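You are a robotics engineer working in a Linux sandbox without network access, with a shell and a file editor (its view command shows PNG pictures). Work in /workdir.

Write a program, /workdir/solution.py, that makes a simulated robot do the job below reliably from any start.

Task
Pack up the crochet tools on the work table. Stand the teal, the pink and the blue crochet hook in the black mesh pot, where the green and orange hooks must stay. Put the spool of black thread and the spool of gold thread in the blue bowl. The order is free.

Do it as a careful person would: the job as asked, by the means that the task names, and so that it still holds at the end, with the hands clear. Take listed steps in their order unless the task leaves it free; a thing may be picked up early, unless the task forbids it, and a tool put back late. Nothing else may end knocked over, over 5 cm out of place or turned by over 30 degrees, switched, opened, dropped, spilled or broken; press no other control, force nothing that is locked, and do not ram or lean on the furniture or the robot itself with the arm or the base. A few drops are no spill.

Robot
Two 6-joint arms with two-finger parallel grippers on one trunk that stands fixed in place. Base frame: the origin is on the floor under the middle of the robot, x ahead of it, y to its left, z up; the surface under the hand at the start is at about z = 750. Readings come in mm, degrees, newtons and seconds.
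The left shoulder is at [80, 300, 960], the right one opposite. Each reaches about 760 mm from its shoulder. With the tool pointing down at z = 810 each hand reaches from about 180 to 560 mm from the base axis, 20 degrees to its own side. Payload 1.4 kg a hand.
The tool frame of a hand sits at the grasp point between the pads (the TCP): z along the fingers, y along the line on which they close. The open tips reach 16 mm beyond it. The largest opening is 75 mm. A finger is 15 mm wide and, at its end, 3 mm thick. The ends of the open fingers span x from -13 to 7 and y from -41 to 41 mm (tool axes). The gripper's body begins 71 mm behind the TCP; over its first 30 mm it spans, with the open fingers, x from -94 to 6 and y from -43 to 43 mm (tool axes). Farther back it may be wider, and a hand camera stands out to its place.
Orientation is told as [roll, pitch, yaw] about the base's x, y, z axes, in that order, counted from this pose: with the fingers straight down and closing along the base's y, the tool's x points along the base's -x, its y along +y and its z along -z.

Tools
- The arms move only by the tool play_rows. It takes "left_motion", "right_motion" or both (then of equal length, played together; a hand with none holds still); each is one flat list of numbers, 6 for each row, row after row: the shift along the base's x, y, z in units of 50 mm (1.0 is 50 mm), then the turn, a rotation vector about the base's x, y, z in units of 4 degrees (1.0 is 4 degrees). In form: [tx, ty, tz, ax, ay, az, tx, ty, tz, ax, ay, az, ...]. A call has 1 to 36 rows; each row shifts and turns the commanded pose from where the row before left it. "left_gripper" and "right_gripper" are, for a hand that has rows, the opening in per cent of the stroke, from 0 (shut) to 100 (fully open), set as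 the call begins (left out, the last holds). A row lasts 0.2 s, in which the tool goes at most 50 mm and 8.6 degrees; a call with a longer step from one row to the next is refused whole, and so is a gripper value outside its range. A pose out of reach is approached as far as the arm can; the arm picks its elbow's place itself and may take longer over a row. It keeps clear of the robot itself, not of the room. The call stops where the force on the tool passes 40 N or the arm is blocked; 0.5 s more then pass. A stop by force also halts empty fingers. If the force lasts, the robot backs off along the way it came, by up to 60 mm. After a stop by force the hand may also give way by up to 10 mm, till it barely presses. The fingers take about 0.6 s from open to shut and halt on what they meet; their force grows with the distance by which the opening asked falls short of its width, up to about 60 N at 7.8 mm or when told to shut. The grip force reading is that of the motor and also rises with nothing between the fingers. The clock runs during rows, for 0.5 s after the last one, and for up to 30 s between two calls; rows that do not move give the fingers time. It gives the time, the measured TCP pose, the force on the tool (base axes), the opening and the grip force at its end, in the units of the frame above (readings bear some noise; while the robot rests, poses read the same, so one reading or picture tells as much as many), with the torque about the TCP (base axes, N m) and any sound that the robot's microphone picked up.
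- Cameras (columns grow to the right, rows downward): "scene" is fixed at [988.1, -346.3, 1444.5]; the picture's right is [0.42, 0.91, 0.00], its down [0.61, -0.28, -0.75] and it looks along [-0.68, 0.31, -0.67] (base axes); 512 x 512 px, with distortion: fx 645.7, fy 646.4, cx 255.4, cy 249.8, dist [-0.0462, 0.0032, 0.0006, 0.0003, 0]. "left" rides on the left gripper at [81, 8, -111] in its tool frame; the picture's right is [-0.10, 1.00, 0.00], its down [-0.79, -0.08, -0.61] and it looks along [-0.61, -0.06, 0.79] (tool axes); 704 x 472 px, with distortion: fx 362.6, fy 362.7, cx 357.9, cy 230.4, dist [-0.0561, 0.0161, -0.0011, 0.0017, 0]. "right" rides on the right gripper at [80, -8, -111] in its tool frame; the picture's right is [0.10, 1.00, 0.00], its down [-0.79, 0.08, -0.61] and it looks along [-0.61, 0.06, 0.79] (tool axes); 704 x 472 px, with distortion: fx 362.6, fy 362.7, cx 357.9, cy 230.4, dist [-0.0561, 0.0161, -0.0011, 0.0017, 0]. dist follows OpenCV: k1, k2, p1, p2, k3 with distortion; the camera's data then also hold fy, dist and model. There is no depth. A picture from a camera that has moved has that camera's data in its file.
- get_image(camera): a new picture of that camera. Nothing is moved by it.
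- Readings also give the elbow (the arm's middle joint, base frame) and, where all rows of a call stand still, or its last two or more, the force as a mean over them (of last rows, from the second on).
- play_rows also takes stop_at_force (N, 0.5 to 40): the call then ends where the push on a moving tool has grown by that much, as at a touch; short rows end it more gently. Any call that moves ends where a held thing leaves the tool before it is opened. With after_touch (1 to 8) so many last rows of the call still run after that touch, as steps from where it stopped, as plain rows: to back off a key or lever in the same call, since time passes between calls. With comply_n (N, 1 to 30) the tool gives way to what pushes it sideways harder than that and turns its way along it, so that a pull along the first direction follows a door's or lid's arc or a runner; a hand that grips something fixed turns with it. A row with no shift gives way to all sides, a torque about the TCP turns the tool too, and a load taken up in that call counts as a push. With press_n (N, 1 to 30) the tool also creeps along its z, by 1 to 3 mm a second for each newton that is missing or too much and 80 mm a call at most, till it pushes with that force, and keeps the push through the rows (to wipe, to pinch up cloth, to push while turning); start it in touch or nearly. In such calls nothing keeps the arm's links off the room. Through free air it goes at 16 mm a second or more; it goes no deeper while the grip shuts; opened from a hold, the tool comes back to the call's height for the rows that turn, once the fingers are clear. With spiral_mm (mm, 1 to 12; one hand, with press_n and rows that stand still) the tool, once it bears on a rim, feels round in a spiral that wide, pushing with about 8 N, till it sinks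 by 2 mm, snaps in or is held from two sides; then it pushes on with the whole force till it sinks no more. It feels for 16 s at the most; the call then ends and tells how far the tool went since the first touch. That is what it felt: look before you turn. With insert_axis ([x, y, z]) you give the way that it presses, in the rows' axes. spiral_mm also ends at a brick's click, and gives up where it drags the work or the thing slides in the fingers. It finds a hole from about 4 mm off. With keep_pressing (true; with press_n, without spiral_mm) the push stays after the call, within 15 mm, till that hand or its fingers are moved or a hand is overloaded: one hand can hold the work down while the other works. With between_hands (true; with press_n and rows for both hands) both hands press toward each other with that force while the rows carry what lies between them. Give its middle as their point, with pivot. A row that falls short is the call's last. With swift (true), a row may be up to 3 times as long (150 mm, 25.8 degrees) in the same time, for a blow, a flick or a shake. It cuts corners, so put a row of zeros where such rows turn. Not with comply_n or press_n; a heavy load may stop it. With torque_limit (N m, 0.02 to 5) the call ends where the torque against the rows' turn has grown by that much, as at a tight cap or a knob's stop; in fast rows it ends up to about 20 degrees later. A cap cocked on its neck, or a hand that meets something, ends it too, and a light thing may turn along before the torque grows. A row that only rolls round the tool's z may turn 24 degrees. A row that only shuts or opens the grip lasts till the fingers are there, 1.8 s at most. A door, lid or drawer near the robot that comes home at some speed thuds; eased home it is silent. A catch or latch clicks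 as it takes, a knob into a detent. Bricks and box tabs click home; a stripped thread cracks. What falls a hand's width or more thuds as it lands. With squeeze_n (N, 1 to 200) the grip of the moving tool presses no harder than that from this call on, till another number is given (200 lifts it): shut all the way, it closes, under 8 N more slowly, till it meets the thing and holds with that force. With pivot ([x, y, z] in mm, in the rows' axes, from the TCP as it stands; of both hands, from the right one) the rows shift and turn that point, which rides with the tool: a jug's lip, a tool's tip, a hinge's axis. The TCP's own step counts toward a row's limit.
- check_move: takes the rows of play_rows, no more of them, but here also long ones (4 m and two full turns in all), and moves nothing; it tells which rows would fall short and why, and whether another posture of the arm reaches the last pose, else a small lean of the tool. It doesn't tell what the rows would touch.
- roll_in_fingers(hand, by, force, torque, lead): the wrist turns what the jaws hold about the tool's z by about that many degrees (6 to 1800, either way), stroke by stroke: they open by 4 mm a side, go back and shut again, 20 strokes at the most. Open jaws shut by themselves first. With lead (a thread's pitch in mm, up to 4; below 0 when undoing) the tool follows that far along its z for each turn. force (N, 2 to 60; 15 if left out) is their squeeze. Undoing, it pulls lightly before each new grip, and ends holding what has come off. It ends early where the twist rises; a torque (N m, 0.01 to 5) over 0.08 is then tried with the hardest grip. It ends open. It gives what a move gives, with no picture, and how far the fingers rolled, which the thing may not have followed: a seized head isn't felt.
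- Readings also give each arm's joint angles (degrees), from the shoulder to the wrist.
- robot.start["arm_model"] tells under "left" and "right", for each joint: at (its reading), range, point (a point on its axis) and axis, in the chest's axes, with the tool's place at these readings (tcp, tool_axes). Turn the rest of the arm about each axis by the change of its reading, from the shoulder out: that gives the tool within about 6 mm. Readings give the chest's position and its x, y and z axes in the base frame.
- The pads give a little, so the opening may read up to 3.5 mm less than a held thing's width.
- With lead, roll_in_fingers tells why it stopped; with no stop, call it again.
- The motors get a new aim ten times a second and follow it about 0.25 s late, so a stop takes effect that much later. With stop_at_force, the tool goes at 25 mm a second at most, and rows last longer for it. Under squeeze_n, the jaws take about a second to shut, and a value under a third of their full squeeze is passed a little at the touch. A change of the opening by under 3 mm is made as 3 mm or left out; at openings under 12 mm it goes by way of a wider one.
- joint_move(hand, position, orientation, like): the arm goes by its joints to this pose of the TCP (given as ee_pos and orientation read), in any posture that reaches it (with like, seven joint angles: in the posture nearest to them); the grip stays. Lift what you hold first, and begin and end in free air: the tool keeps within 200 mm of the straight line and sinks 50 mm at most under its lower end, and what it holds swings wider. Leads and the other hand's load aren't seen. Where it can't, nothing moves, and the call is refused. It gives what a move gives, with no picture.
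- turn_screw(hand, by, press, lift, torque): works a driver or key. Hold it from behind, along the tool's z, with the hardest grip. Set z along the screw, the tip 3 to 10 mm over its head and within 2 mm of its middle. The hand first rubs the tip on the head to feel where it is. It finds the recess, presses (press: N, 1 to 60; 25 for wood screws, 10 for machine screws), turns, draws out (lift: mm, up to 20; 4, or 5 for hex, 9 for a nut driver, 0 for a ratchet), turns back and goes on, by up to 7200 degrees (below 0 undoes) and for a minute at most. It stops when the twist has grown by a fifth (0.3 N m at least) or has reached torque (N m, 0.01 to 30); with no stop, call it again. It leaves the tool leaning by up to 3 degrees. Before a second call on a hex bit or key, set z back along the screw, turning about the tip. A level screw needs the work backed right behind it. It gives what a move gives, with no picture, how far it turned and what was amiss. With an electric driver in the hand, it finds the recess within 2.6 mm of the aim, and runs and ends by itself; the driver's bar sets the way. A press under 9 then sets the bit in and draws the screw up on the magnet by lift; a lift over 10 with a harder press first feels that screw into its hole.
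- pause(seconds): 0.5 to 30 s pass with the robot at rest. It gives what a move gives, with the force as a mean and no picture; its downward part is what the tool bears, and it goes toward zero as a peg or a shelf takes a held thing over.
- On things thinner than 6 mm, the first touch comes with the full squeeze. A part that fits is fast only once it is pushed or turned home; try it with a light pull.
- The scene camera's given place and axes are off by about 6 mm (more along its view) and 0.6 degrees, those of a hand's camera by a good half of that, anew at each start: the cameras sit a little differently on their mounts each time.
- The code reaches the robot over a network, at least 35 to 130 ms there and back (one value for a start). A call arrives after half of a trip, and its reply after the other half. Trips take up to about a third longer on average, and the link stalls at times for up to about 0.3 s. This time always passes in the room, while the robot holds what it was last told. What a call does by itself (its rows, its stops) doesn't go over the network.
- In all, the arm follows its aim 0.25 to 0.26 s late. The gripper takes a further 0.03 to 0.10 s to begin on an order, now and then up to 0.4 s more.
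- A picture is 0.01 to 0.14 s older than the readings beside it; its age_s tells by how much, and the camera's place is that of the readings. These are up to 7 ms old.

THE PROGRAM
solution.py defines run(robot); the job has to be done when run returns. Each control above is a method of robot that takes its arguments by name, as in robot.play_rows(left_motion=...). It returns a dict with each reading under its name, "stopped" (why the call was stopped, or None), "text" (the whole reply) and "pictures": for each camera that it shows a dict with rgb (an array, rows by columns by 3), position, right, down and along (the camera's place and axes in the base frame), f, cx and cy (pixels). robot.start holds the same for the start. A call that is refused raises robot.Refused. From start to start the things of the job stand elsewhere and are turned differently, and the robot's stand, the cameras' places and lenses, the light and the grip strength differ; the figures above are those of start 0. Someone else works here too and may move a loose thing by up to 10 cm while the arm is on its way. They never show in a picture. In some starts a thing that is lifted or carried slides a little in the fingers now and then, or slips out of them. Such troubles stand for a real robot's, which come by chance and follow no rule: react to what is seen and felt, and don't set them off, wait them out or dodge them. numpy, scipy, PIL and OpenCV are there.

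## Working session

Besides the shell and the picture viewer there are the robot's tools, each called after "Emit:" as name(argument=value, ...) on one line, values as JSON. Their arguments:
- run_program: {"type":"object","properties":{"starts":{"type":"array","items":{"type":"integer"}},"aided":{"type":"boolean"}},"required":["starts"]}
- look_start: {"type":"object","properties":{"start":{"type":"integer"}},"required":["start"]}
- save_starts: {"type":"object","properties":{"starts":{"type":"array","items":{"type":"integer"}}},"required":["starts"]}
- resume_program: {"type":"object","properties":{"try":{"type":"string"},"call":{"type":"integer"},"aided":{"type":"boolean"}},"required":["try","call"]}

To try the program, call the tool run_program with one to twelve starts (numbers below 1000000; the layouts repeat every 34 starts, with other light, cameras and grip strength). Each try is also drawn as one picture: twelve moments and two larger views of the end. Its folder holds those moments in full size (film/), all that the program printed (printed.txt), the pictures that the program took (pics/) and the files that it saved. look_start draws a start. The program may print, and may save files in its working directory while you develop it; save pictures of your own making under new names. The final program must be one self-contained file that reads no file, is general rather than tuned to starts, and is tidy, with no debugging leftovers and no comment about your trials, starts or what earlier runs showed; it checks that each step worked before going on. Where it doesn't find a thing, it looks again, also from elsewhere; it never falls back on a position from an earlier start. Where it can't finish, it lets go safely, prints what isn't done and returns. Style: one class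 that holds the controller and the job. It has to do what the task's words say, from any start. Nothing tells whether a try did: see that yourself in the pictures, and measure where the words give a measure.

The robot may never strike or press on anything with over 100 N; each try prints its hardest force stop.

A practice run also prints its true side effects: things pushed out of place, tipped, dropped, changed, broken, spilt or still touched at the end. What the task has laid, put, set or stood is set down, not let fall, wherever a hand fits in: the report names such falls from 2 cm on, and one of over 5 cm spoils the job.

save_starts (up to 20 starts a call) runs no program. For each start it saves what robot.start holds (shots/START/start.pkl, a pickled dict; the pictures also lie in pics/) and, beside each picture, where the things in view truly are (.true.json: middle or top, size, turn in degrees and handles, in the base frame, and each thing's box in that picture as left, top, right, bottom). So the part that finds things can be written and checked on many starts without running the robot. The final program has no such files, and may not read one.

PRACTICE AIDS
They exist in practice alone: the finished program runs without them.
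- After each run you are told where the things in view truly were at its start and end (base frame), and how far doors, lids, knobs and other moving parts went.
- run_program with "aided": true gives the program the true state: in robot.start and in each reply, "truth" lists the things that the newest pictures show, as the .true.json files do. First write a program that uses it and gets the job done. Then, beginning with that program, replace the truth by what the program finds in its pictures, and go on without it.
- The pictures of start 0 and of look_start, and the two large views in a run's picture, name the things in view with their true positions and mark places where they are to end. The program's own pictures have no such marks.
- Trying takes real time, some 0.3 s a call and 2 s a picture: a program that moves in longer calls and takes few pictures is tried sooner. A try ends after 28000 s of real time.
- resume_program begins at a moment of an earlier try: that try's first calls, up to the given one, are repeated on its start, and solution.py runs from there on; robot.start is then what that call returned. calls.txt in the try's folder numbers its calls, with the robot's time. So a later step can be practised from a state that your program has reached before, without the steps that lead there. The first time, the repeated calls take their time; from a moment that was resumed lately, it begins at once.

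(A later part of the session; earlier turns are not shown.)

```bash
cd /workdir; cat dev/t32.py; cat dev/build.sh dev/exp2.sh dev/e7.py dev/ed.py dev/trace.py dev/rec.py
```

```text
from core import *
D=pickle.load(open('/workdir/cache/picks.pkl','rb'))
def outline(view,middle,R=10.0,r=8.6,t=5.0,L=56.0):
    toward=unit((view.place-middle)*[1,1,0]); side=np.cross(UP,toward)
    arc=np.array([np.cos(a)*toward+np.sin(a)*side for a in np.linspace(-1.1,1.1,9)])
    h=view.place[2]-middle[2]
    pts=[];nrm=[]
    for z in (-L/2,-L/2+t,L/2-t,L/2):
        inner=abs(z)<L/2-1
        seen_face=(h-z)*(np.sign(z)*(-1 if inner else 1))>0
        if inner: pts.append(arc*(r if seen_face else R)+z*UP)
        else: pts.append(arc*R*(-1 if seen_face else 1)+z*UP)
        nrm.append(np.tile(UP,(9,1)))
    for s in (1,-1):
        pts.append(s*r*side+np.linspace(-20,20,12)[:,None]*UP+toward*r*r/140); nrm.append(np.tile(side,(12,1)))
        pts.append(s*R*side+np.array([-26.5,-24.5,24.5,26.5])[:,None]*UP); nrm.append(np.tile(side,(4,1)))
    return np.vstack(pts),np.vstack(nrm)
def fit(view,middle,**k):
    pts,nrm=outline(view,middle,**k); across=frame(middle-view.place,[0.01,0,1]); sc=0
    im=np.log(view.colour+12)
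    for span,n,sig in (((10,7,7),(11,19,19),1.4),((3,1,1),(13,9,9),0.8)):
        g=blur(im,sig); span_px=pixel_span(view,middle)[0]
        M=middle+np.column_stack(combinations(*[np.linspace(-s,s,c) for s,c in zip(span,n)]))@across.T
        P=M[:,None]+pts; step=nrm*span_px*sig*1.2
        a,b=project(view,P+step),project(view,P-step)
        e=np.linalg.norm(sample(g,a)-sample(g,b),axis=-1)
        s=np.sqrt(np.minimum(e,0.9)).mean(1)
        w=np.exp((s-s.max())/0.008); middle=w@M/w.sum()
    return middle,s.max()
if __name__=='__main__':
    ims=[];rows=[]
    for r in D:
        v=r.view; mid=r.ends.mean(0); m2,s=fit(v,mid); d=(m2-mid)
        fw=unit((mid-v.place)*[1,1,0]); p,ax=r.pose
        top=(m2+28*UP-r.p)@ax
        if s>0.6: rows.append([r.pitch,d@fw,d@np.cross(UP,fw),d[2]])
        print(r.run,r.name,r.hand,r.pitch,'s %.2f'%s,'depth %.1f side %.1f z %.1f'%(d@fw,d@np.cross(UP,fw),d[2]),'w',r.width)
        u=project(v,mid); k=1.25; M=np.array([[k,0,70-u[0]*k],[0,k,125-u[1]*k]])
        im=cv2.warpAffine((255*(v.rgb/255)**0.7).astype(np.uint8),M,(140,250))
        for q in project(v,m2+outline(v,m2)[0]): cv2.circle(im,tuple(np.round(M@[*q,1]).astype(int)),1,(0,255,0),-1)
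        cv2.putText(im,f'{r.run[1:3]}_{r.run[9:]} {s:.2f}',(2,12),0,0.45,(255,255,0),1)
        if r.pitch>=57 and s>0.5: ims.append(im)
    ims=ims[:24]; ims+=[0*ims[0]]*(-len(ims)%12)
    cv2.imwrite('o.png',np.vstack([np.hstack(ims[i:i+12]) for i in range(0,len(ims),12)])[...,::-1])
    rows=np.array(rows); print(rows.mean(0),rows.std(0))
cd /workdir && cat src/*.py dev/rec.py dev/trace.py > solution.py && python -c "import ast;ast.parse(open('solution.py').read())" && wc -l solution.py
cd /workdir; cat src/*.py dev/rec.py dev/$1 dev/trace.py > solution.py
Packer.pending = lambda self: [n for n in ('black',) if not self.is_packed(n) and self.tries[n] < 2]
Packer.inspect_pot = lambda self: None
MOST_SURVEYS = 2
def sub(path, old, new, count=1):
    path='/workdir/src/'+path if '/' not in path else path
    s=open(path).read()
    assert old in s, (path, old[:70])
    open(path,'w').write(s.replace(old,new,count))
def between(path, a, b, new):
    path='/workdir/src/'+path if '/' not in path else path
    s=open(path).read(); i=s.index(a); j=s.index(b,i) if b else len(s)
    open(path,'w').write(s[:i]+new+s[j:])
B,C,D,E,K,P,J='b_kin.py c_cam.py d_see.py e_room.py k_ctl.py l_plan.py m_job.py'.split()
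def _short(x):
    if isinstance(x, np.ndarray): return np.array2string(x.ravel()[:9], precision=1, separator=',').replace(' ', '')
    if isinstance(x, Record):
        d = x.__dict__
        if 'rgb' in d: return 'view'
        if 'axes' in d:
            z = x.axes[:, 2]
            return f"<{x.hand} p{_short(x.p)} hd{np.degrees(np.arctan2(z[1],z[0])):.0f} pit{np.degrees(np.arccos(np.clip(-z[2],-1,1))):.0f} yt{np.degrees(np.arcsin(x.axes[2,1])):.0f} c{x.cost:.1f} " + ' '.join(f'{k}={_short(d[k])}' for k in ('opening', 'style', 'up', 'gap', 'ends') if k in d) + '>'
        return '<' + ' '.join(f'{k}={_short(v)}' for k, v in d.items() if k not in ('spots',)) + '>'
    if isinstance(x, (float, np.floating)): return f'{x:.2f}'
    if isinstance(x, dict) and len(x) > 3: return '.'
    if isinstance(x, dict): return '{' + ' '.join(f'{k}:{_short(v)}' for k, v in x.items()) + '}'
    return str(x) if isinstance(x, (str, int, bool, np.bool_, type(None))) else '.'
_depth = [0]; _M = [None]; _quiet = [0]
def _state(m, h):
    p, a = m.pose(h); g, ga = m.goal_pose(h)
    return f"at{_short(p)} err{_short(p-g)} rot{np.linalg.norm(to_rotvec(a@ga.T)):.1f} w{m.width(h):.1f} g{m.reading[h+'_grip_force']:.0f} F{_short(np.array(m.reading[h+'_wrist_force']))}"
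def _wrap(owner, name, enter=False, state=False, quiet=False):
    f = owner[name] if isinstance(owner, dict) else getattr(owner, name)
    def g(*a, **k):
        m = _M[0]; args = ' '.join(s for s in map(_short, a) if s != '.' and s != 'view' and len(s) < 200)
        if name in ('glide',): args = ' '.join(map(_short, a[1:3]))
        if name == 'travel': args = a[1]
        if enter and not _quiet[0]: log(' ' * _depth[0] + f'[{len(m.robot.calls)}] {name} {args}')
        _depth[0] += enter; _quiet[0] += quiet; n = len(m.robot.calls)
        try: r = f(*a, **k)
        except Setback as e:
            if not getattr(e, 'told', 0): log(f'!!! [{len(m.robot.calls)}] {name}: {e}'); e.told = 1
            raise
        finally: _depth[0] -= enter; _quiet[0] -= quiet
        if not _quiet[0]:
            if state and len(m.robot.calls) > n: log(' ' * _depth[0] + f'[{len(m.robot.calls)}] {name} {args} -> {_state(m, a[1])}')
            elif not state and (not enter or r is not None and not isinstance(r, list)): log(' ' * _depth[0] + f'{name} {args} -> {_short(r)}')
        return r
    if isinstance(owner, dict): owner[name] = g
    else: setattr(owner, name, g)
def _catch(name):
    f = getattr(Packer, name)
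    def g(self, *a, **k):
        try: return f(self, *a, **k)
        except Setback as e: log(f'!!! [{len(self.robot.calls)}] {name}: {e}'); e.told = 1; raise
    setattr(Packer, name, g)
def _trace():
    for n in 'take_spool place_spool take_hook put_down stand_hook inspect_pot inspect_bowl grasp release recover approach take_stock'.split(): _wrap(Packer, n, enter=True)
    for n in 'survey'.split(): _wrap(Packer, n, enter=True, quiet=True)
    for n in 'park'.split(): _wrap(Packer, n, quiet=True, state=False)
    for n in 'check_grip check_vessel play'.split(): _catch(n)
    for n in 'travel glide settle set_opening'.split(): _wrap(Packer, n, state=True)
    for n in 'plan_spool_pick plan_spool_drop plan_hook_pick plan_insertion plan_lay plan_view measure_grip'.split(): _wrap(Packer, n)
    for n in 'insertion_styles plan_relay identify'.split(): _wrap(Packer, n, quiet=True)
    for n in 'find_hook find_spool aim_at_spool find_vessel fit_rim'.split(): _wrap(globals(), n)
    f = Packer.photograph
    def g(self, name):
        v = f(self, name); self.shots = getattr(self, 'shots', 0) + 1
        _POSES.append((name, v.place, v.axes, v.arms, dict(self.things), self.bowl, self.pot, self.load and self.load.name))
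        if not _quiet[0]: log(' ' * _depth[0] + f'[{len(self.robot.calls)}] photo #{self.shots - 1} {name}')
        return v
    Packer.photograph = g
_POSES = []
def run(robot):
    r = Rec(robot); m = Packer(r); _M[0] = m; _trace(); t = _time.time(); c = _time.process_time()
    try: m.work()
    except Exception: log(_tb.format_exc()); print('EXC', _tb.format_exc()[-300:])
    log('real', _time.time() - t, 'cpu', _time.process_time() - c)
    r.save(); _pickle.dump((_POSES, m.calibration, m.seat, m.heights, m.table), open('poses.pkl', 'wb'))


# ---- development wrapper (not part of the final program)
import pickle as _pickle, time as _time, traceback as _tb
np.set_printoptions(suppress=True, precision=1, linewidth=200)
class Rec:
    def __init__(s, robot):
        s._r = robot; s.start = robot.start; s.Refused = robot.Refused; s.calls = []; s.truth = robot.start.get('truth')
    def __getattr__(s, name):
        f = getattr(s._r, name)
        def g(**kw):
            r = f(**kw); s.truth = r.get('truth', s.truth)
            s.calls.append((name, kw, {k: v for k, v in r.items() if k != 'text'})); return r
        return g
    def save(s):
        calls = []
        for n, kw, r in s.calls:
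            r = dict(r); r['pictures'] = {c: {k: v for k, v in p.items() if k != 'rgb'} for c, p in r.get('pictures', {}).items()}; calls.append((n, kw, r))
        _pickle.dump((s.start, calls), open('rec.pkl', 'wb'))
_LOG = open('log.txt', 'w')
def log(*a): print(*a, file=_LOG, flush=True)
```

```bash
cd /workdir; cat src/e_room.py src/k_ctl.py
```

```text
# ---------------------------------------------------------------- shapes and distances

# Balls (x, y, z, radius) that fill a finger, measured from its pad, and the rest of the left hand.
CAMERA_RADIUS = 14.5
FINGER_BALLS = np.array([(x, r, z, r) for z, first, last, count, r in [
    (14.5, -4, 5.5, 3, 1.5), (9, -14, 5, 4, 2.2), (1, -21, 4, 4, 3.2), (-9, -29, 2.5, 5, 4.7),
    (-21, -42, 0.5, 5, 6.7), (-35, -62, -2, 5, 9), (-52, -82, -5, 5, 12)] for x in np.linspace(first, last, count)])
HAND_BALLS = np.array([(x, y, -80, 20) for x in (-76, -44, -12) for y in (-32, 0, 32)]
                      + [(-44, 0, -115, 32), (-44, 0, -145, 34), (86, 8, -124, CAMERA_RADIUS)]
                      + [(x, 0, -124, 10) for x in (0, 20, 40, 60)], float)
LINK_BALLS = [(0, 0.5, 45), (0, 1, 50), (1, 0.25, 42), (1, 0.5, 42), (1, 0.75, 42), (1, 1, 42), (2, 1, 50)]
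PAD = np.array([(7, 16), (-5, 16), (-13, 11), (-30, -12), (7, -12)], float)

# Radius and height of the middle of each vessel's wall.
BOWL_WALL = np.array([(0, 2), (26, 2), (38, 12), (47, 27), (53, 44)], float)
POT_WALL = np.array([(0, 2.5), (38.5, 2.5), (38.5, 96.5)])
FIELD_STEP = 4.0


def is_hook(name):
    return name in HOOK_RADIUS


def combinations(*options):
    """Every combination of the options, one array for each."""
    return [np.asarray(values, float)[index.ravel()] for values, index in zip(options, np.indices([len(o) for o in options]))]


def frame(first, second):
    """Right-handed axes: along the first direction, then toward the second."""
    first, second = np.broadcast_arrays(unit(first), second)
    third = unit(np.cross(first, second))
    return np.stack([first, np.cross(third, first), third], -1)


def carry(p, axes, points):
    """Points of the tool frame in the base frame."""
    return p[..., None, :] + points @ np.swapaxes(axes, -1, -2)


def way_in(axes):
    """The steepest direction between the open pads, pointing up."""
    return unit(UP - axes[..., 2:, 1] * axes[..., :, 1])


def robot_balls(hand, joints, tool, opening):
    gap = np.multiply.outer(np.broadcast_to(opening, joints.shape[:-2]) / 2, [0, 1, 0])[..., None, :]
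    parts = [carry(joints[..., 4, :], tool, (FINGER_BALLS[:, :3] + gap) * [1, s, 1]) for s in (1, -1)]
    parts.append(carry(joints[..., 4, :], tool, HAND_BALLS[:, :3] * [1, SIDE[hand], 1]))
    parts += [(1 - t) * joints[..., i:i + 1, :] + t * joints[..., i + 1:i + 2, :] for i, t, _ in LINK_BALLS]
    radii = np.concatenate([FINGER_BALLS[:, 3], FINGER_BALLS[:, 3], HAND_BALLS[:, 3], [r for _, _, r in LINK_BALLS]])
    return np.concatenate(parts, -2), radii


def thing_balls(name, ends):
    radius, count = (HOOK_RADIUS[name] + 0.5, 20) if is_hook(name) else (SPOOL_RADIUS + 1, 5)
    inset = 0 if is_hook(name) else 0.16
    t = np.linspace(inset, 1 - inset, count)[:, None]
    return (1 - t) * ends[..., :1, :] + t * ends[..., 1:, :], np.full(count, radius)


def segment_distance(points, a, b):
    t = np.clip((points - a) @ (b - a) / ((b - a) @ (b - a)), 0, 1)
    return np.linalg.norm(points - a - t[..., None] * (b - a), axis=-1)


def from_axis(points, centre):
    return np.linalg.norm((points - centre)[..., :2], axis=-1)


def wall_distance(points, centre, wall):
    section = np.stack([from_axis(points, centre), points[..., 2] - TABLE], -1)
    return np.min([segment_distance(section, a, b) for a, b in zip(wall, wall[1:])], 0)


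def thing_distance(points, name, ends):
    if is_hook(name):
        return segment_distance(points, *ends) - HOOK_RADIUS[name] - 0.5
    axis, offset = unit(ends[1] - ends[0]), points - ends.mean(0)
    along = offset @ axis
    beyond = np.stack([np.abs(along) - SPOOL_LENGTH / 2, np.linalg.norm(np.cross(offset, axis), axis=-1) - SPOOL_RADIUS])
    return np.linalg.norm(np.maximum(beyond, 0), axis=0) + np.minimum(beyond.max(0), 0)


def distance_field(heights):
    """Distance to the clutter for every cell of the ground grid, at every FIELD_STEP above the table."""
    levels = np.arange(0, 200, FIELD_STEP, dtype=np.float32)
    field = np.full(heights.shape + levels.shape, 200.0 ** 2, np.float32)
    for top in np.unique(heights[heights > 0]):
        apart = GROUND_STEP * cv2.distanceTransform((heights < top).astype(np.uint8), cv2.DIST_L2, cv2.DIST_MASK_PRECISE)
        np.minimum(field, apart[..., None] ** 2 + np.maximum(levels - np.float32(top), 0) ** 2, out=field)
    return np.sqrt(field)


def on_grid(values, points):
    """A ground map's or the distance field's values at points."""
    index = (points - GROUND[0, 0]) / [GROUND_STEP, GROUND_STEP, FIELD_STEP]
    return ndimage.map_coordinates(values, np.moveaxis(index, -1, 0)[:values.ndim], order=1, mode="nearest")


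def behind_clutter(view, heights, distance):
    """1 where a view's line of sight meets the clutter within a distance."""
    rows, columns = view.hidden.shape
    pixels = np.stack(np.meshgrid(np.arange(2, columns, 4), np.arange(2, rows, 4)), -1)
    points = view.place + rays(view, pixels)[:, None] * np.arange(10, max(distance, 11), 4.0)[:, None]
    tops = on_grid(heights, points)
    met = ((tops > 8) & (points[..., 2] < TABLE + tops)).any(1).reshape(pixels.shape[:2])
    return cv2.resize(met.astype(np.uint8), (columns, rows))


def pad_overlap(ends):
    """How long a stretch of a thing's axis, given in the tool frame, lies well inside the pads."""
    inward = unit(np.roll(PAD, -1, 0) - PAD) @ [[0, 1], [-1, 0]]
    first, last = (ends[..., k, ::2] @ inward.T - (PAD * inward).sum(1) for k in (0, 1))
    inside = sum(ramp((first + t * (last - first)).min(-1), 0, 5) for t in np.linspace(0.02, 0.98, 25)) / 25
    return inside * np.linalg.norm(ends[..., 1, :] - ends[..., 0, :], axis=-1)


def hook_grips(name, stub, side, lean, depth):
    """A hook's ends in the tool frame, the short one first, and the direction across it toward the fingertips.

    The long end points to the camera's side (1) or away from it (-1), and the fingers lean toward it.
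    """
    cosine, sine = np.cos(np.radians(lean)), np.sin(np.radians(lean))
    along, down = np.stack([side * cosine, 0 * sine, sine], -1), np.stack([-side * sine, 0 * sine, cosine], -1)
    corners = np.insert(PAD[:3], 1, 0, axis=1)
    reach = down @ corners.T
    weights = np.exp((reach - reach.max(-1, keepdims=True)) / 2)
    tip = weights @ corners / weights.sum(-1, keepdims=True)
    pinch = tip + down * (reach.max(-1) - (tip * down).sum(-1) - HOOK_RADIUS[name] - depth)[..., None]
    return pinch[..., None, :] + np.stack([-stub, HOOK_LENGTH - stub], -1)[..., None] * along[..., None, :], down


# ---------------------------------------------------------------- the controller and the job

# Viewpoints of the left hand (TCP, heading, pitch, bank); the right hand takes their mirror images.
SURVEY = [((430, 290, 960), -75, 0, 5), ((560, 215, 975), -85, 12, 28), ((540, 120, 985), -35, 31, 0),
          ((430, 150, 985), -25, 9, 0), ((370, -50, 960), -20, 20, -5), ((400, 60, 950), 10, 0, -15), ((490, 110, 965), 70, 5, -15)]
SURVEY_SHIFTS = [(0, 0, 0), (-25, 20, 10), (-20, -20, -15)]
PARK = ((330, 340, 985), 0, 5, 0)

SPOOLS, LOOSE_HOOKS, POT_HOOKS = ("black", "gold"), ("teal", "pink", "blue"), ("green", "orange")

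# Styles of grip on a hook (side and lean, see hook_grips) with their penalties, and the stubs left beyond the fingers.
HOOK_STYLES = {(1, -20): 1.0, (1, 0): 0.0, (1, 12): 0.0, (1, 24): 0.5, (-1, 0): 0.0, (-1, 15): 0.3, (-1, 23): 0.6, (-1, 30): 1.0, (-1, 38): 2.5}
END_STUBS, MIDDLE_STUBS = (15, 20, 11), (70, 50, 30, 15)
SQUEEZE = {"hook": 25, "spool": 12}
MOST_TRIES, MOST_SURVEYS = 7, 18


class Setback(Exception):
    """A step did not work out; the job looks again and goes on from what it then sees."""


def kind(name):
    return "hook" if is_hook(name) else "spool"


def cheapest(plans, complaint):
    if not any(plans):
        raise Setback(complaint)
    return min(filter(None, plans), key=lambda plan: plan.cost)


class Packer:
    def __init__(self, robot):
        self.robot = robot
        self.reading = robot.start
        self.calibration = {hand: ARM_MEAN.copy() for hand in SIDE}
        self.seat = {hand: nominal_seat(hand)[0] for hand in SIDE}
        self.command = {hand: self.read_pose(hand) for hand in SIDE}
        self.lead = {hand: np.zeros(6) for hand in SIDE}
        self.drift = {hand: np.zeros(6) for hand in SIDE}
        self.goal = {hand: self.joints(hand) for hand in SIDE}
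        self.way_out = dict.fromkeys(SIDE)
        self.opening = {hand: STROKE for hand in SIDE}
        self.scene_pose = self.cloth = self.first_views = None
        self.heights = self.table = self.field = self.bowl = self.pot = None
        self.own_view = {}
        self.things, self.missed = {}, {}
        self.tries = dict.fromkeys(SPOOLS + LOOSE_HOOKS, 0)
        self.load = None
        self.chance = np.random.default_rng(0)

    # ------------------------------------------------------------ readings

    def read_pose(self, hand):
        axes = Rotation.from_euler("xyz", self.reading[hand + "_orientation"], degrees=True).as_matrix()
        return np.array(self.reading[hand + "_ee_pos"], float), axes @ FINGERS_DOWN

    def joints(self, hand):
        q = inverse(hand, *self.read_pose(hand))
        coarse = np.delete(self.reading[hand + "_joint angles"], 2)
        return (q if np.abs(q - coarse).max() < 0.3 else coarse) - UNREAD * self.drift[hand]

    def pose(self, hand):
        """Where the tool truly is."""
        return true_pose(hand, self.joints(hand), self.calibration[hand])

    def width(self, hand):
        return self.reading[hand + "_gripper_width"]

    def solve(self, hand, p, axes):
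        return motor_angles(hand, p, axes, self.calibration[hand])

    def skeleton(self, hand, q):
        return true_chain(hand, q, self.calibration[hand])

    # ------------------------------------------------------------ motion

    def play(self, hand, path, **options):
        """Command motor poses one row after another."""
        for first in range(0, len(path), 36):
            rows = []
            for p, axes in path[first:first + 36]:
                last_p, last_axes = self.command[hand]
                rows += [*((p - last_p) / 50), *(to_rotvec(axes @ last_axes.T) / 4)]
                self.command[hand] = p, axes
            try:
                self.reading = self.robot.play_rows(**{hand + "_motion": [float(v) for v in rows]}, **options)
                trouble = self.reading["stopped"] or "out of reach" in self.reading["text"] and "out of reach"
            except self.robot.Refused as refusal:
                trouble = refusal
            if trouble:
                self.command[hand], self.goal[hand], self.lead[hand] = self.read_pose(hand), self.joints(hand), np.zeros(6)
                raise Setback(f"the {hand} arm's move was cut short ({trouble})")

    def resynchronise(self, hand):
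        """Rows are relative, so after a stop the commanded pose is set outright once, in free air."""
        p, axes = forward(hand, self.goal[hand])
        angles = Rotation.from_matrix(axes @ FINGERS_DOWN).as_euler("xyz", degrees=True)
        try:
            self.reading = self.robot.joint_move(hand=hand, position=p.tolist(), orientation=angles.tolist(),
                                                 like=list(self.reading[hand + "_joint angles"]))
        except self.robot.Refused:
            return
        self.command[hand] = p, axes

    def follow(self, hand, angles, speed=35.0, rest=1):
        """Run through closely spaced joint angles at up to speed mm a row, easing in and out.

        Against friction, each motor is told a little more than its angle in the direction in which it
        drifts, and the lead that settle() has found on top of that.
        """
        self.goal[hand], told = angles[-1], [inverse(hand, *self.command[hand])]
        for before, after in zip(angles, angles[1:]):
            self.drift[hand] = np.clip(self.drift[hand] + 2 * (after - before), -FRICTION, FRICTION)
            told.append(after + self.drift[hand] + self.lead[hand])
        angles = np.vstack([told[0], within_limits(np.array(told[1:]))])
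        p, axes = forward(hand, angles)
        steps = np.max([np.linalg.norm(np.diff(p, axis=0), axis=1) / speed,
                        np.linalg.norm(to_rotvec(axes[1:] @ axes[:-1].transpose(0, 2, 1)), axis=1) / 7.5,
                        np.abs(np.diff(angles[:, 2])) / np.clip((angles[1:, 2] - STRAIGHT_ELBOW) / 7, 1, 8)], 0)
        clock = np.concatenate([[0], np.cumsum(steps + 1e-6)])
        count = int(np.ceil(clock[-1])) + 2
        pace = np.minimum(np.minimum(np.arange(1, count + 1), np.arange(count, 0, -1)), 3.0)
        times = np.cumsum(pace) / pace.sum() * clock[-1]
        path = list(zip(*forward(hand, np.column_stack([np.interp(times, clock, q) for q in angles.T]))))
        self.play(hand, path + path[-1:] * rest)

    def goal_pose(self, hand):
        return true_pose(hand, self.goal[hand], self.calibration[hand])

    def glide(self, hand, p, axes, speed=12.0):
        """Move the tool in a straight line."""
        start, start_axes = self.goal_pose(hand)
        t = np.linspace(0, 1, 25)[:, None]
        line = start + t * (p - start)
        angles = within_limits(self.solve(hand, line, from_rotvec(t * to_rotvec(axes @ start_axes.T)) @ start_axes))
        if np.linalg.norm(true_pose(hand, angles, self.calibration[hand])[0] - line, axis=1).max() > 8:
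            raise Setback(f"a straight move is beyond the {hand} arm's reach")
        self.way_out[hand] = self.way_out[hand] or (start, start_axes)
        self.follow(hand, angles, speed)

    def rebase(self, hand):
        """Book what the joints fall short of their goal as a lead, so that the next move makes up for it."""
        lead = np.clip(self.lead[hand] + 0.85 * (self.goal[hand] - self.joints(hand)), -3, 3)
        self.goal[hand], self.lead[hand] = self.goal[hand] + self.lead[hand] - lead, lead

    def settle(self, hand, tolerance=2.0, tries=3):
        """Lead the joints on till the tool rests at its goal."""
        goal = self.goal[hand]
        for _ in range(tries):
            if np.linalg.norm(self.pose(hand)[0] - self.goal_pose(hand)[0]) < tolerance:
                break
            self.rebase(hand)
            self.follow(hand, np.array([self.goal[hand], goal]), rest=0)

    def descend(self, hand, p, axes, way, rises):
        """Come down on a line through p in stages, each making up for the error of the one before."""
        for rise in rises:
            self.rebase(hand)
            self.glide(hand, p + rise * way, axes, 12.0 if rise > 15 else 6.0)

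    def travel(self, hand, goal, **options):
        """Move by the joints along the arch that keeps clearest of everything."""
        start = self.goal[hand]
        if np.abs(goal - start).max() < 0.5:
            return
        t = np.linspace(0, 1, 45)[:, None]
        swing, lift, bend, delay = combinations((0, -20, 20), (0, 5, 10, 18, 30), (0, 20, -20), (0, 0.17))
        detours = np.column_stack([swing, -lift - bend / 2, bend, -bend / 2, 0 * lift, 0 * lift])
        paths = (start + ramp(t, delay[:, None, None], 1 - delay[:, None, None]) * (goal - start)
                 + ramp(np.minimum(t, 1 - t), 0, 0.25) * detours[:, None])
        paths = within_limits(paths)
        efforts = np.abs(detours).sum(1) / 100 + delay / 10
        best = None
        for i in np.argsort(efforts):
            if best and best.cost < efforts[i]:
                break
            room = self.clearance(hand, paths[i], self.width(hand), self.load)
            wanted = np.minimum(np.minimum(room[0] + 120 * t[:, 0], room[-1] + 120 * (1 - t[:, 0])), 35)
            cost = efforts[i] + np.maximum(wanted - room, 0).max() / 8
            if not best or cost < best.cost:
                best = Record(cost=cost, path=paths[i], safe=room.min() > min(room[0] - 3, room[-1] - 3, 6))
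        if not best.safe:
            raise Setback(f"no clear way for the {hand} arm")
        self.lead[hand], self.way_out[hand] = np.zeros(6), None
        self.follow(hand, best.path, **options)

    def visit(self, hand, place):
        """Go to a viewpoint, given for the left hand."""
        (x, y, z), heading, pitch, bank = place
        axes = attitude(heading * SIDE[hand], pitch, bank * SIDE[hand])
        self.travel(hand, self.solve(hand, np.array([x, y * SIDE[hand], z], float), axes), rest=2)

    def park(self):
        for hand in SIDE:
            self.visit(hand, PARK)

    def holds(self, hand):
        return bool(self.load) and self.load.hand == hand

    def set_opening(self, hand, opening, rows=4, **options):
        if opening != self.opening[hand]:
            self.opening[hand] = opening
            self.play(hand, [self.command[hand]] * rows, **{hand + "_gripper": float(100 * opening / STROKE)}, **options)

    # ------------------------------------------------------------ pictures and calibration

    def photograph(self, name):
        view = make_view(name, self.robot.get_image(camera=name)["pictures"][name])
        view.arms = {hand: (self.joints(hand), self.width(hand)) for hand in SIDE}
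        if name in SIDE:
            view.q = self.joints(name)
            view.place, view.axes = camera_pose(name, view.q, self.seat[name], self.calibration[name])
        elif self.scene_pose:
            view.place, view.axes = self.scene_pose
        self.prepare(view, 4 if self.scene_pose else 14)
        return view

    def prepare(self, view, margin):
        view.hidden = robot_mask(view, {hand: (*self.skeleton(hand, q), w) for hand, (q, w) in view.arms.items()}, margin)
        develop(view)

    def survey(self, shift):
        """Pictures of the whole table from the scene camera and from all viewpoints of both hands."""
        self.park()
        views = [self.photograph("scene")]
        for hand in SIDE:
            if not self.holds(hand):
                self.set_opening(hand, STROKE)
            for p, *angles in SURVEY:
                self.visit(hand, (np.add(p, shift), *angles))
                views.append(self.photograph(hand))
                if self.cloth:
                    register(views[-1], self.cloth, (12, 5), (4, 1.5))
            self.visit(hand, PARK)
        return views

    def calibrate(self, views):
        scene, waiting = views[0], views[1:]
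        stated = scene.place, scene.axes
        for hand in SIDE:
            self.seat[hand] = seat_from_fingers(hand, [view for view in waiting if view.name == hand])
        placed, textures = [scene], [cloth_texture(scene)]
        for _ in range(3):
            for view in list(waiting):
                if register(view, blend_textures(textures), (40, 12, 5), (15, 5)):
                    waiting = [other for other in waiting if other is not view]
                    placed.append(view)
                    textures.append(cloth_texture(view))
        for _ in range(2):
            self.calibration = adjust(placed, self.seat, self.calibration, stated)
            for view in waiting:
                view.place, view.axes = camera_pose(view.name, view.q, self.seat[view.name], self.calibration[view.name])
            for view in views:
                self.prepare(view, 4)
        self.scene_pose, self.cloth = (scene.place, scene.axes), blend_textures([cloth_texture(view) for view in placed])
        for hand in SIDE:
            view = next(view for view in views if view.name == hand)
            own = Record(name=hand, rgb=view.rgb, lens=view.lens, dist=view.dist, place=self.seat[hand], axes=nominal_seat(hand)[1])
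            own.hidden = robot_mask(own, {hand: (np.zeros((5, 3)), np.eye(3), STROKE)}, 10)
            own.hidden[:14], own.place = 1, np.zeros(3)
            self.own_view[hand] = own
```

```bash
cd /workdir; cat src/l_plan.py
```

```text
    # ------------------------------------------------------------ planning

    def distance(self, points, skip=()):
        """Distance from points to everything that stands on the table, but for the named things."""
        parts = [np.full(points.shape[:-1], 200.0)]
        if self.field is not None:
            parts.append(on_grid(self.field, points))
        if self.bowl is not None and "bowl" not in skip:
            parts.append(wall_distance(points, self.bowl, BOWL_WALL) - 2.5)
        if self.pot is not None and "pot" not in skip:
            parts.append(wall_distance(points, self.pot, POT_WALL) - 1.5)
        parts += [thing_distance(points, name, ends) for name, ends in self.things.items() if name not in skip]
        return np.min(parts, 0)

    def arm_balls(self, hand, q):
        """The larger balls of an arm's shape."""
        balls, radii = robot_balls(hand, *self.skeleton(hand, q), self.width(hand))
        return balls[..., radii > 6, :], radii[radii > 6]

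    def arm_gap(self, hand, balls, radii, other_angles):
        """By how much balls that move with one arm stay beyond the distance that is kept from the other."""
        coarse = (radii > 11) | (np.arange(len(radii)) % 6 == 0)
        balls, radii = balls[..., coarse, :], radii[coarse]
        return np.min([(np.linalg.norm(balls - centre, axis=-1) - radii).min(-1) - radius
                       for centre, radius in zip(*self.arm_balls(OTHER[hand], other_angles)) if radius > 8], 0) - 42

    def clearance(self, hand, q, opening, load=None, skip=()):
        """The least gap between an arm, with the load that it holds, and the room or the other arm."""
        joints, tool = self.skeleton(hand, q)
        balls, radii = robot_balls(hand, joints, tool, opening)
        allowance = np.where(radii < 8, 12.0, 0)
        if load and load.hand == hand:
            held, held_radii = thing_balls(load.name, carry(joints[..., 4, :], tool, load.ends))
            balls, radii = np.concatenate([balls, held], -2), np.append(radii, held_radii)
            allowance = np.append(allowance, np.full(len(held_radii), 12.0))
        above = balls[..., 2] - radii - TABLE
        room = np.minimum(self.distance(balls, skip) - radii, above * np.where(radii == CAMERA_RADIUS, 3, 1) + allowance).min(-1)
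        return np.minimum(room, self.arm_gap(hand, balls, radii, self.joints(OTHER[hand])))

    def rate(self, hand, p, axes, penalty, stages, skip=(), keep=1):
        """Costs of tool poses: their penalty plus their closeness to obstacles and to joint limits.

        Each stage is an offset from the pose and an opening with which the hand has to be clear there.
        Poses that cannot be among the keep cheapest are left at infinity, like those that are not possible.
        """
        stages = [(np.broadcast_to(offset, p.shape), np.broadcast_to(opening, len(p))) for offset, opening in stages]
        costs = np.full(len(p), np.inf)
        rows = np.flatnonzero(penalty < 40)
        rows = rows[joint_margin(self.solve(hand, p[rows], axes[rows])) > 0]
        angles = np.array([self.solve(hand, p[rows] + offset[rows], axes[rows]) for offset, _ in stages])
        margin = joint_margin(angles).min(0)
        bound = penalty[rows] + 5 * np.exp(-np.maximum(margin, 0) / 6)
        order = [i for i in np.argsort(bound) if margin[i] > 0.7][:6000]
        for first in range(0, len(order), 250):
            batch = order[first:first + 250]
            if (costs < bound[batch[0]]).sum() >= keep:
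                break
            room = np.min([self.clearance(hand, q[batch], opening[rows[batch]], skip=skip)
                           for q, (_, opening) in zip(angles, stages)], 0)
            costs[rows[batch]] = np.where(room > -2, bound[batch] + 12 * np.exp(-np.maximum(room, -2) / 5), np.inf)
        return costs

    def choose(self, hand, p, axes, penalty, stages, skip=(), **details):
        """The cheapest of the poses, with its row of each of the details; None if none is possible."""
        costs = self.rate(hand, p, axes, penalty, stages, skip)
        if not np.isfinite(costs).any():
            return None
        i = costs.argmin()
        return Record(hand=hand, p=p[i], axes=axes[i], cost=costs[i], **{key: values[i] for key, values in details.items()})

    def plan_view(self, hand, points, penalty, coming):
        """A viewpoint that shows the points past both arms and is clear of the other arm's coming joint angles.

        The penalty is a function that rates the lines of sight. A little chance makes a second look differ from the first.
        """
        heading, pitch, bank, distance, aim = combinations(
            range(-120, 121, 15), range(-10, 71, 10), range(-45, 46, 15), (200, 260, 330, 400, 480, 560),
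            [(-x, y, 1) for x in (0.3, 0.55, 0.85) for y in (0, -0.45, 0.45)])
        axes = attitude(heading, pitch, bank)
        sight = unit(np.einsum("nij,nj->ni", axes, aim))
        cameras = points.mean(0) - sight * distance[:, None]
        p = cameras - axes @ self.seat[hand]
        keep = (joint_margin(self.solve(hand, p, axes)) > 7) & (p[:, 2] > TABLE + 90)
        p, axes, sight, cameras, distance, aim = (values[keep] for values in (p, axes, sight, cameras, distance, aim))
        own = self.own_view[hand]
        shown = seen_at(own, project(own, (points - cameras[:, None]) @ axes))
        lines = points - cameras[:, None]
        for centre, radius in zip(*self.arm_balls(OTHER[hand], self.joints(OTHER[hand]))):
            t = np.clip(((centre - cameras)[:, None] * lines).sum(-1) / (lines ** 2).sum(-1), 0, 1)
            shown &= np.linalg.norm(cameras[:, None] + t[..., None] * lines - centre, axis=-1) > radius + 6
        penalty = (penalty(sight) + distance / 150 + np.abs(aim[:, 1]) + 12 * (1 - shown.mean(1))
                   + 4 * ramp(p[:, 2], TABLE + 170, TABLE + 90) + self.chance.uniform(0, 1, len(p)))
        for q in coming:
            penalty += 45 * ramp(self.arm_gap(hand, *self.arm_balls(hand, self.solve(hand, p, axes)), q), 8, 0)
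        return self.choose(hand, p, axes, penalty, [(0, STROKE), (-20 * UP, STROKE)])

    def plan_spool_pick(self, hand, name):
        ends = self.things[name][np.argsort(self.things[name][:, 2])]
        axis, middle = unit(ends[1] - ends[0]), ends.mean(0)
        bearing = np.degrees(np.arctan2(*(middle - foot(hand))[1::-1]))
        upright = abs(axis[2]) > 0.7
        pinches = [(-9, -8), (-12, 0), (-10, 6), (-5, 5), *((x, z) for x in (-9, -5, -1) for z in (9, 11.5, 13.5))] if upright else [(-2, 8), (0, 11)]
        heading, pitch, roll, pinch, opening = combinations(
            bearing + np.array([0, 3, -3, 7, -7, 13, -13, 20, -20, 30, -30, 45, -45, 60, -60, 75, -75, 90, -90]),
            (0, 15, 30, 40, 47, 53, 57, 61, *range(64, 87, 2)), range(-48, 49, 8), pinches, (46, 34))
        axes = attitude(heading, pitch, 0 * pitch, roll)
        point = ends[1] if upright else middle
        p = point - np.einsum("nij,nj->ni", axes, np.insert(pinch, 1, 0, axis=1))
        grip = (ends - p[:, None]) @ axes
        skew = np.degrees(np.arcsin(np.abs(axes[:, :, 1] @ axis)))
        overlap = pad_overlap(grip + 0.7 * SPOOL_RADIUS * np.tan(np.radians(skew))[:, None, None] * unit(grip[:, :1] - grip[:, 1:]))
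        penalty = 20 * np.exp(-overlap / 3.5) + skew / 5 + np.abs(pitch - 35) / 40 + np.abs(heading - bearing) / 90 + (46 - opening) / 20
        above = 24 * way_in(axes)
        stages = [(0, opening), (0, 22), (above, opening), (above + 26 * UP, opening), (70 * UP, 22)]
        return self.choose(hand, p, axes, penalty, stages, [name],
                           opening=opening, grip=grip, upright=np.full(len(p), upright), on_table=np.zeros(len(p), bool))

    def plan_spool_drop(self, hand, name, grip, upright):
        """Where to set a spool down in the bowl, as nearly upright or lying as it was picked up."""
        spots = np.vstack([np.zeros((1, 3)), ring(9, 6), ring(14, 12), ring(19, 12), ring(25, 12)])
        bearing = np.degrees(np.arctan2(*(self.bowl - foot(hand))[1::-1]))
        axis = unit(grip[1] - grip[0])
        skew = np.degrees(np.arctan(axis[1] * axis[0] / (axis[0] ** 2 + 0.05)))
        spot, heading, pitch, roll = combinations(spots, bearing + np.arange(-90, 91, 15), range(0, 82, 3), (0, -skew))
        axes = attitude(heading, pitch, 0 * pitch, roll)
        rims = (grip[:, None] + ring(SPOOL_RADIUS, 8) @ frame(axis, [0, 1, 0])[:, [1, 2, 0]].T).reshape(-1, 3)
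        p = self.bowl + spot - axes @ grip.mean(0)
        points = carry(p, axes, rims)
        floor = TABLE + 2.5 + np.interp(from_axis(points, self.bowl), *BOWL_WALL.T)
        p = p + UP * ((floor - points[..., 2]).max(1) + 1)[:, None]
        ends = carry(p, axes, grip)
        tilt = np.abs(np.degrees(np.arcsin(np.clip(np.abs(axes[:, 2] @ axis), 0, 1))) - 90 * upright)
        balls, radii = thing_balls(name, ends)
        gap = np.min([(self.distance(balls + UP * lift, [name, "bowl"]) - radii).min(1) for lift in (0, 30)], 0)
        waiting = sum(not self.is_packed(other) for other in SPOOLS if other != name)
        penalty = (tilt / 3 + np.abs(from_axis(spot, 0) - 13 * waiting) / 6 + 12 * np.exp(-np.maximum(gap, -20) / 3)
                   + np.abs(heading - bearing) / 90)
        stages = [(rise * UP, 22) for rise in (0, 35, 70)] + [(rise * way_in(axes), 36) for rise in (0, 35, 70)]
        return self.choose(hand, p, axes, penalty, stages, [name], ends=ends, on_table=np.zeros(len(p), bool))

    def plan_hook_pick(self, hand, name, styles, stubs, askew=False):
        """A grip on a hook; styles maps a side and lean of the fingers (see hook_grips) to its penalty."""
        ends, radius = self.things[name], HOOK_RADIUS[name]
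        flat = ends[:, 2].max() < TABLE + 8
        jaws = [(28, 0), (19, 0), (13, 0)] + [(opening, s * (opening / 2 - radius - gap)) for opening, gap in ((19, 4), (13, 2)) for s in (1, -1)]
        end, stub, style, jaw, depth, spin, skew = combinations(
            (0, 1), stubs, [(*style, cost) for style, cost in styles.items()], jaws if flat else jaws[:2], (0,) if flat else (1, 6),
            ((0, 8, -8, 16, -16) if askew else (0,)) if flat else range(-45, 46, 15), (0, 15, -15, 30, -30) if askew else (0,))
        grip, down = hook_grips(name, stub, style[:, 0], style[:, 1], depth)
        along = unit(ends[1] - ends[0]) * (1 - 2 * end[:, None])
        pinch = ends[end.astype(int)] + stub[:, None] * along
        axes = turn(2, skew) @ frame(along, -UP) @ turn(0, spin) @ np.swapaxes(frame(grip[:, 1] - grip[:, 0], down), 1, 2)
        p = pinch - np.einsum("nij,nj->ni", axes, grip[:, 0] + stub[:, None] * unit(grip[:, 1] - grip[:, 0])) + jaw[:, 1:] * axes[:, :, 1]
        tips = carry(p, axes, np.insert(PAD[:3], 1, 0, axis=1))[..., 2].min(1)
        p = p + UP * np.maximum(TABLE - tips, 0)[:, None]
        penalty = (style[:, 2] + np.abs(stub - stubs[0]) / (0.8 * stubs[0]) + (28 - jaw[:, 0]) / 8 + np.abs(jaw[:, 1]) / 2
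                   + np.abs(spin) / (3 if flat else 15) + np.abs(skew) / 4 + (depth == 1))
        opening = jaw[:, 0]
        return self.choose(hand, p, axes, penalty, [(0, opening), (0, opening / 2 + radius), (0, 2 * radius), (30 * UP, opening), (70 * UP, STROKE)],
                           [name], opening=opening, grip=grip, down=down, style=style, on_table=tips < TABLE + 1)

    def plan_insertion(self, name, grip):
        """The freest way for the right hand to stand a hook on the floor of the pot."""
        disc = np.vstack([np.zeros((1, 3)), ring(10, 6), ring(18, 12), ring(25, 16), ring(30, 20)]) + self.pot
        tip, mouth = combinations(disc + UP * (POT_FLOOR + 3 - POT_RIM), disc)
        up = unit(mouth - tip)
        line = tip[:, None] + np.arange(0, 160, 5.0)[:, None] * up[:, None]
        wall = np.where(line[..., 2] < POT_RIM + 8, POT_RADIUS - 3 - from_axis(line, self.pot), 50)
        gap = np.minimum(self.distance(line, [name, "pot"]), wall + 1).min(1) - HOOK_RADIUS[name]
        lean = np.degrees(np.arccos(up[:, 2]))
        line_cost = 12 * np.exp(-np.maximum(gap, -20) / 4) + np.abs(lean - 15) / 15
        index, spin = combinations(np.argsort(line_cost)[:300], range(0, 360, 15))
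        index = index.astype(int)
        axes = frame(-up[index], [1.0, 0, 0]) @ turn(0, spin) @ frame(grip[1] - grip[0], [0, 1.0, 0]).T
        p, up = tip[index] - axes @ grip[1], up[index]
        retreat = 45 * unit(0.5 * UP - axes[:, :, 2])
        toward_hand = -(unit(axes[:, :2, 2]) * up[:, :2]).sum(1)
        stages = [(0, 24), (retreat / 2, 24), (retreat, 24)] + [(up * rise, 5) for rise in (25, 55, 135)]
        return self.choose("right", p, axes, line_cost[index] + 8 * np.maximum(toward_hand + 0.1, 0), stages, [name],
                           up=up, retreat=retreat, gap=gap[index])

    def insertion_styles(self, name):
        """The styles of grip from which the right hand can stand a hook in the pot, with their costs."""
        plans = {style: self.plan_insertion(name, hook_grips(name, np.array(float(END_STUBS[0])), *np.array(style, float), 0)[0])
                 for style in HOOK_STYLES}
        return {style: HOOK_STYLES[style] + plan.cost for style, plan in plans.items() if plan}

    def free_spots(self, name, styles):
        """Places on the bare table for a hook, with the cost of the right hand's grip on it there."""
        x, y, angle = combinations(np.arange(330, 640, 15), np.arange(-330, 200, 15), range(0, 180, 15))
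        along = turn(2, angle)[:, :, 0]
        ends = np.column_stack([x, y, 0 * x + TABLE + HOOK_RADIUS[name]])[:, None] + np.array([[-0.5], [0.5]]) * HOOK_LENGTH * along[:, None]
        points = thing_balls(name, ends)[0][:, [0, 2, 4, 6, 8, 10, 12, 14, 16, 19]]
        room = np.minimum(self.distance(points, [name]), on_grid(GROUND_STEP * ndimage.distance_transform_edt(self.table), points) - 10).min(1)
        ends, crowding = ends[room > 12], 20 * np.exp(-room[room > 12] / 10)
        ends, crowding = np.vstack([ends, ends[:, ::-1]]), np.tile(crowding, 2)
        costs = np.full(len(ends), np.inf)
        for style, cost in styles.items():
            grip, down = hook_grips(name, np.array(float(END_STUBS[0])), *np.array(style, float), 0)
            axes = frame(ends[:, 1] - ends[:, 0], -UP) @ frame(grip[1] - grip[0], down).T
            costs = np.minimum(costs, self.rate("right", ends[:, 0] - axes @ grip[0], axes, crowding + cost,
                                                [(0, 28), (70 * UP, STROKE)], [name], keep=700))
        return ends[np.isfinite(costs)], costs[np.isfinite(costs)]

    def plan_lay(self, hand, name, grip, down, spots):
        """Where a hand can lay its hook down on one of the free spots."""
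        if not len(spots[0]):
            return None
        ends, costs = np.vstack([spots[0], spots[0][:, ::-1]]), np.tile(spots[1], 2)
        axes = frame(ends[:, 1] - ends[:, 0], -UP) @ frame(grip[1] - grip[0], down).T
        p = ends[:, 0] - axes @ grip[0]
        p = p + UP * np.maximum(TABLE - carry(p, axes, np.insert(PAD[:3], 1, 0, axis=1))[..., 2].min(1), 0)[:, None]
        return self.choose(hand, p, axes, costs, [(0, 20), (70 * UP, 20)], [name],
                           ends=ends, opening=np.full(len(p), 20), on_table=np.ones(len(p), bool))

    def plan_relay(self, name, spots):
        """A grip with which a hand can move a hook to one of the free spots."""
        plans = []
        for hand in SIDE:
            for style, penalty in HOOK_STYLES.items():
                plan = self.plan_hook_pick(hand, name, {style: penalty}, MIDDLE_STUBS, askew=True)
                lay = plan and self.plan_lay(hand, name, plan.grip, plan.down, spots)
                if lay:
                    plan.cost += lay.cost
                    plans.append(plan)
        return min(plans, key=lambda plan: plan.cost, default=None)
```

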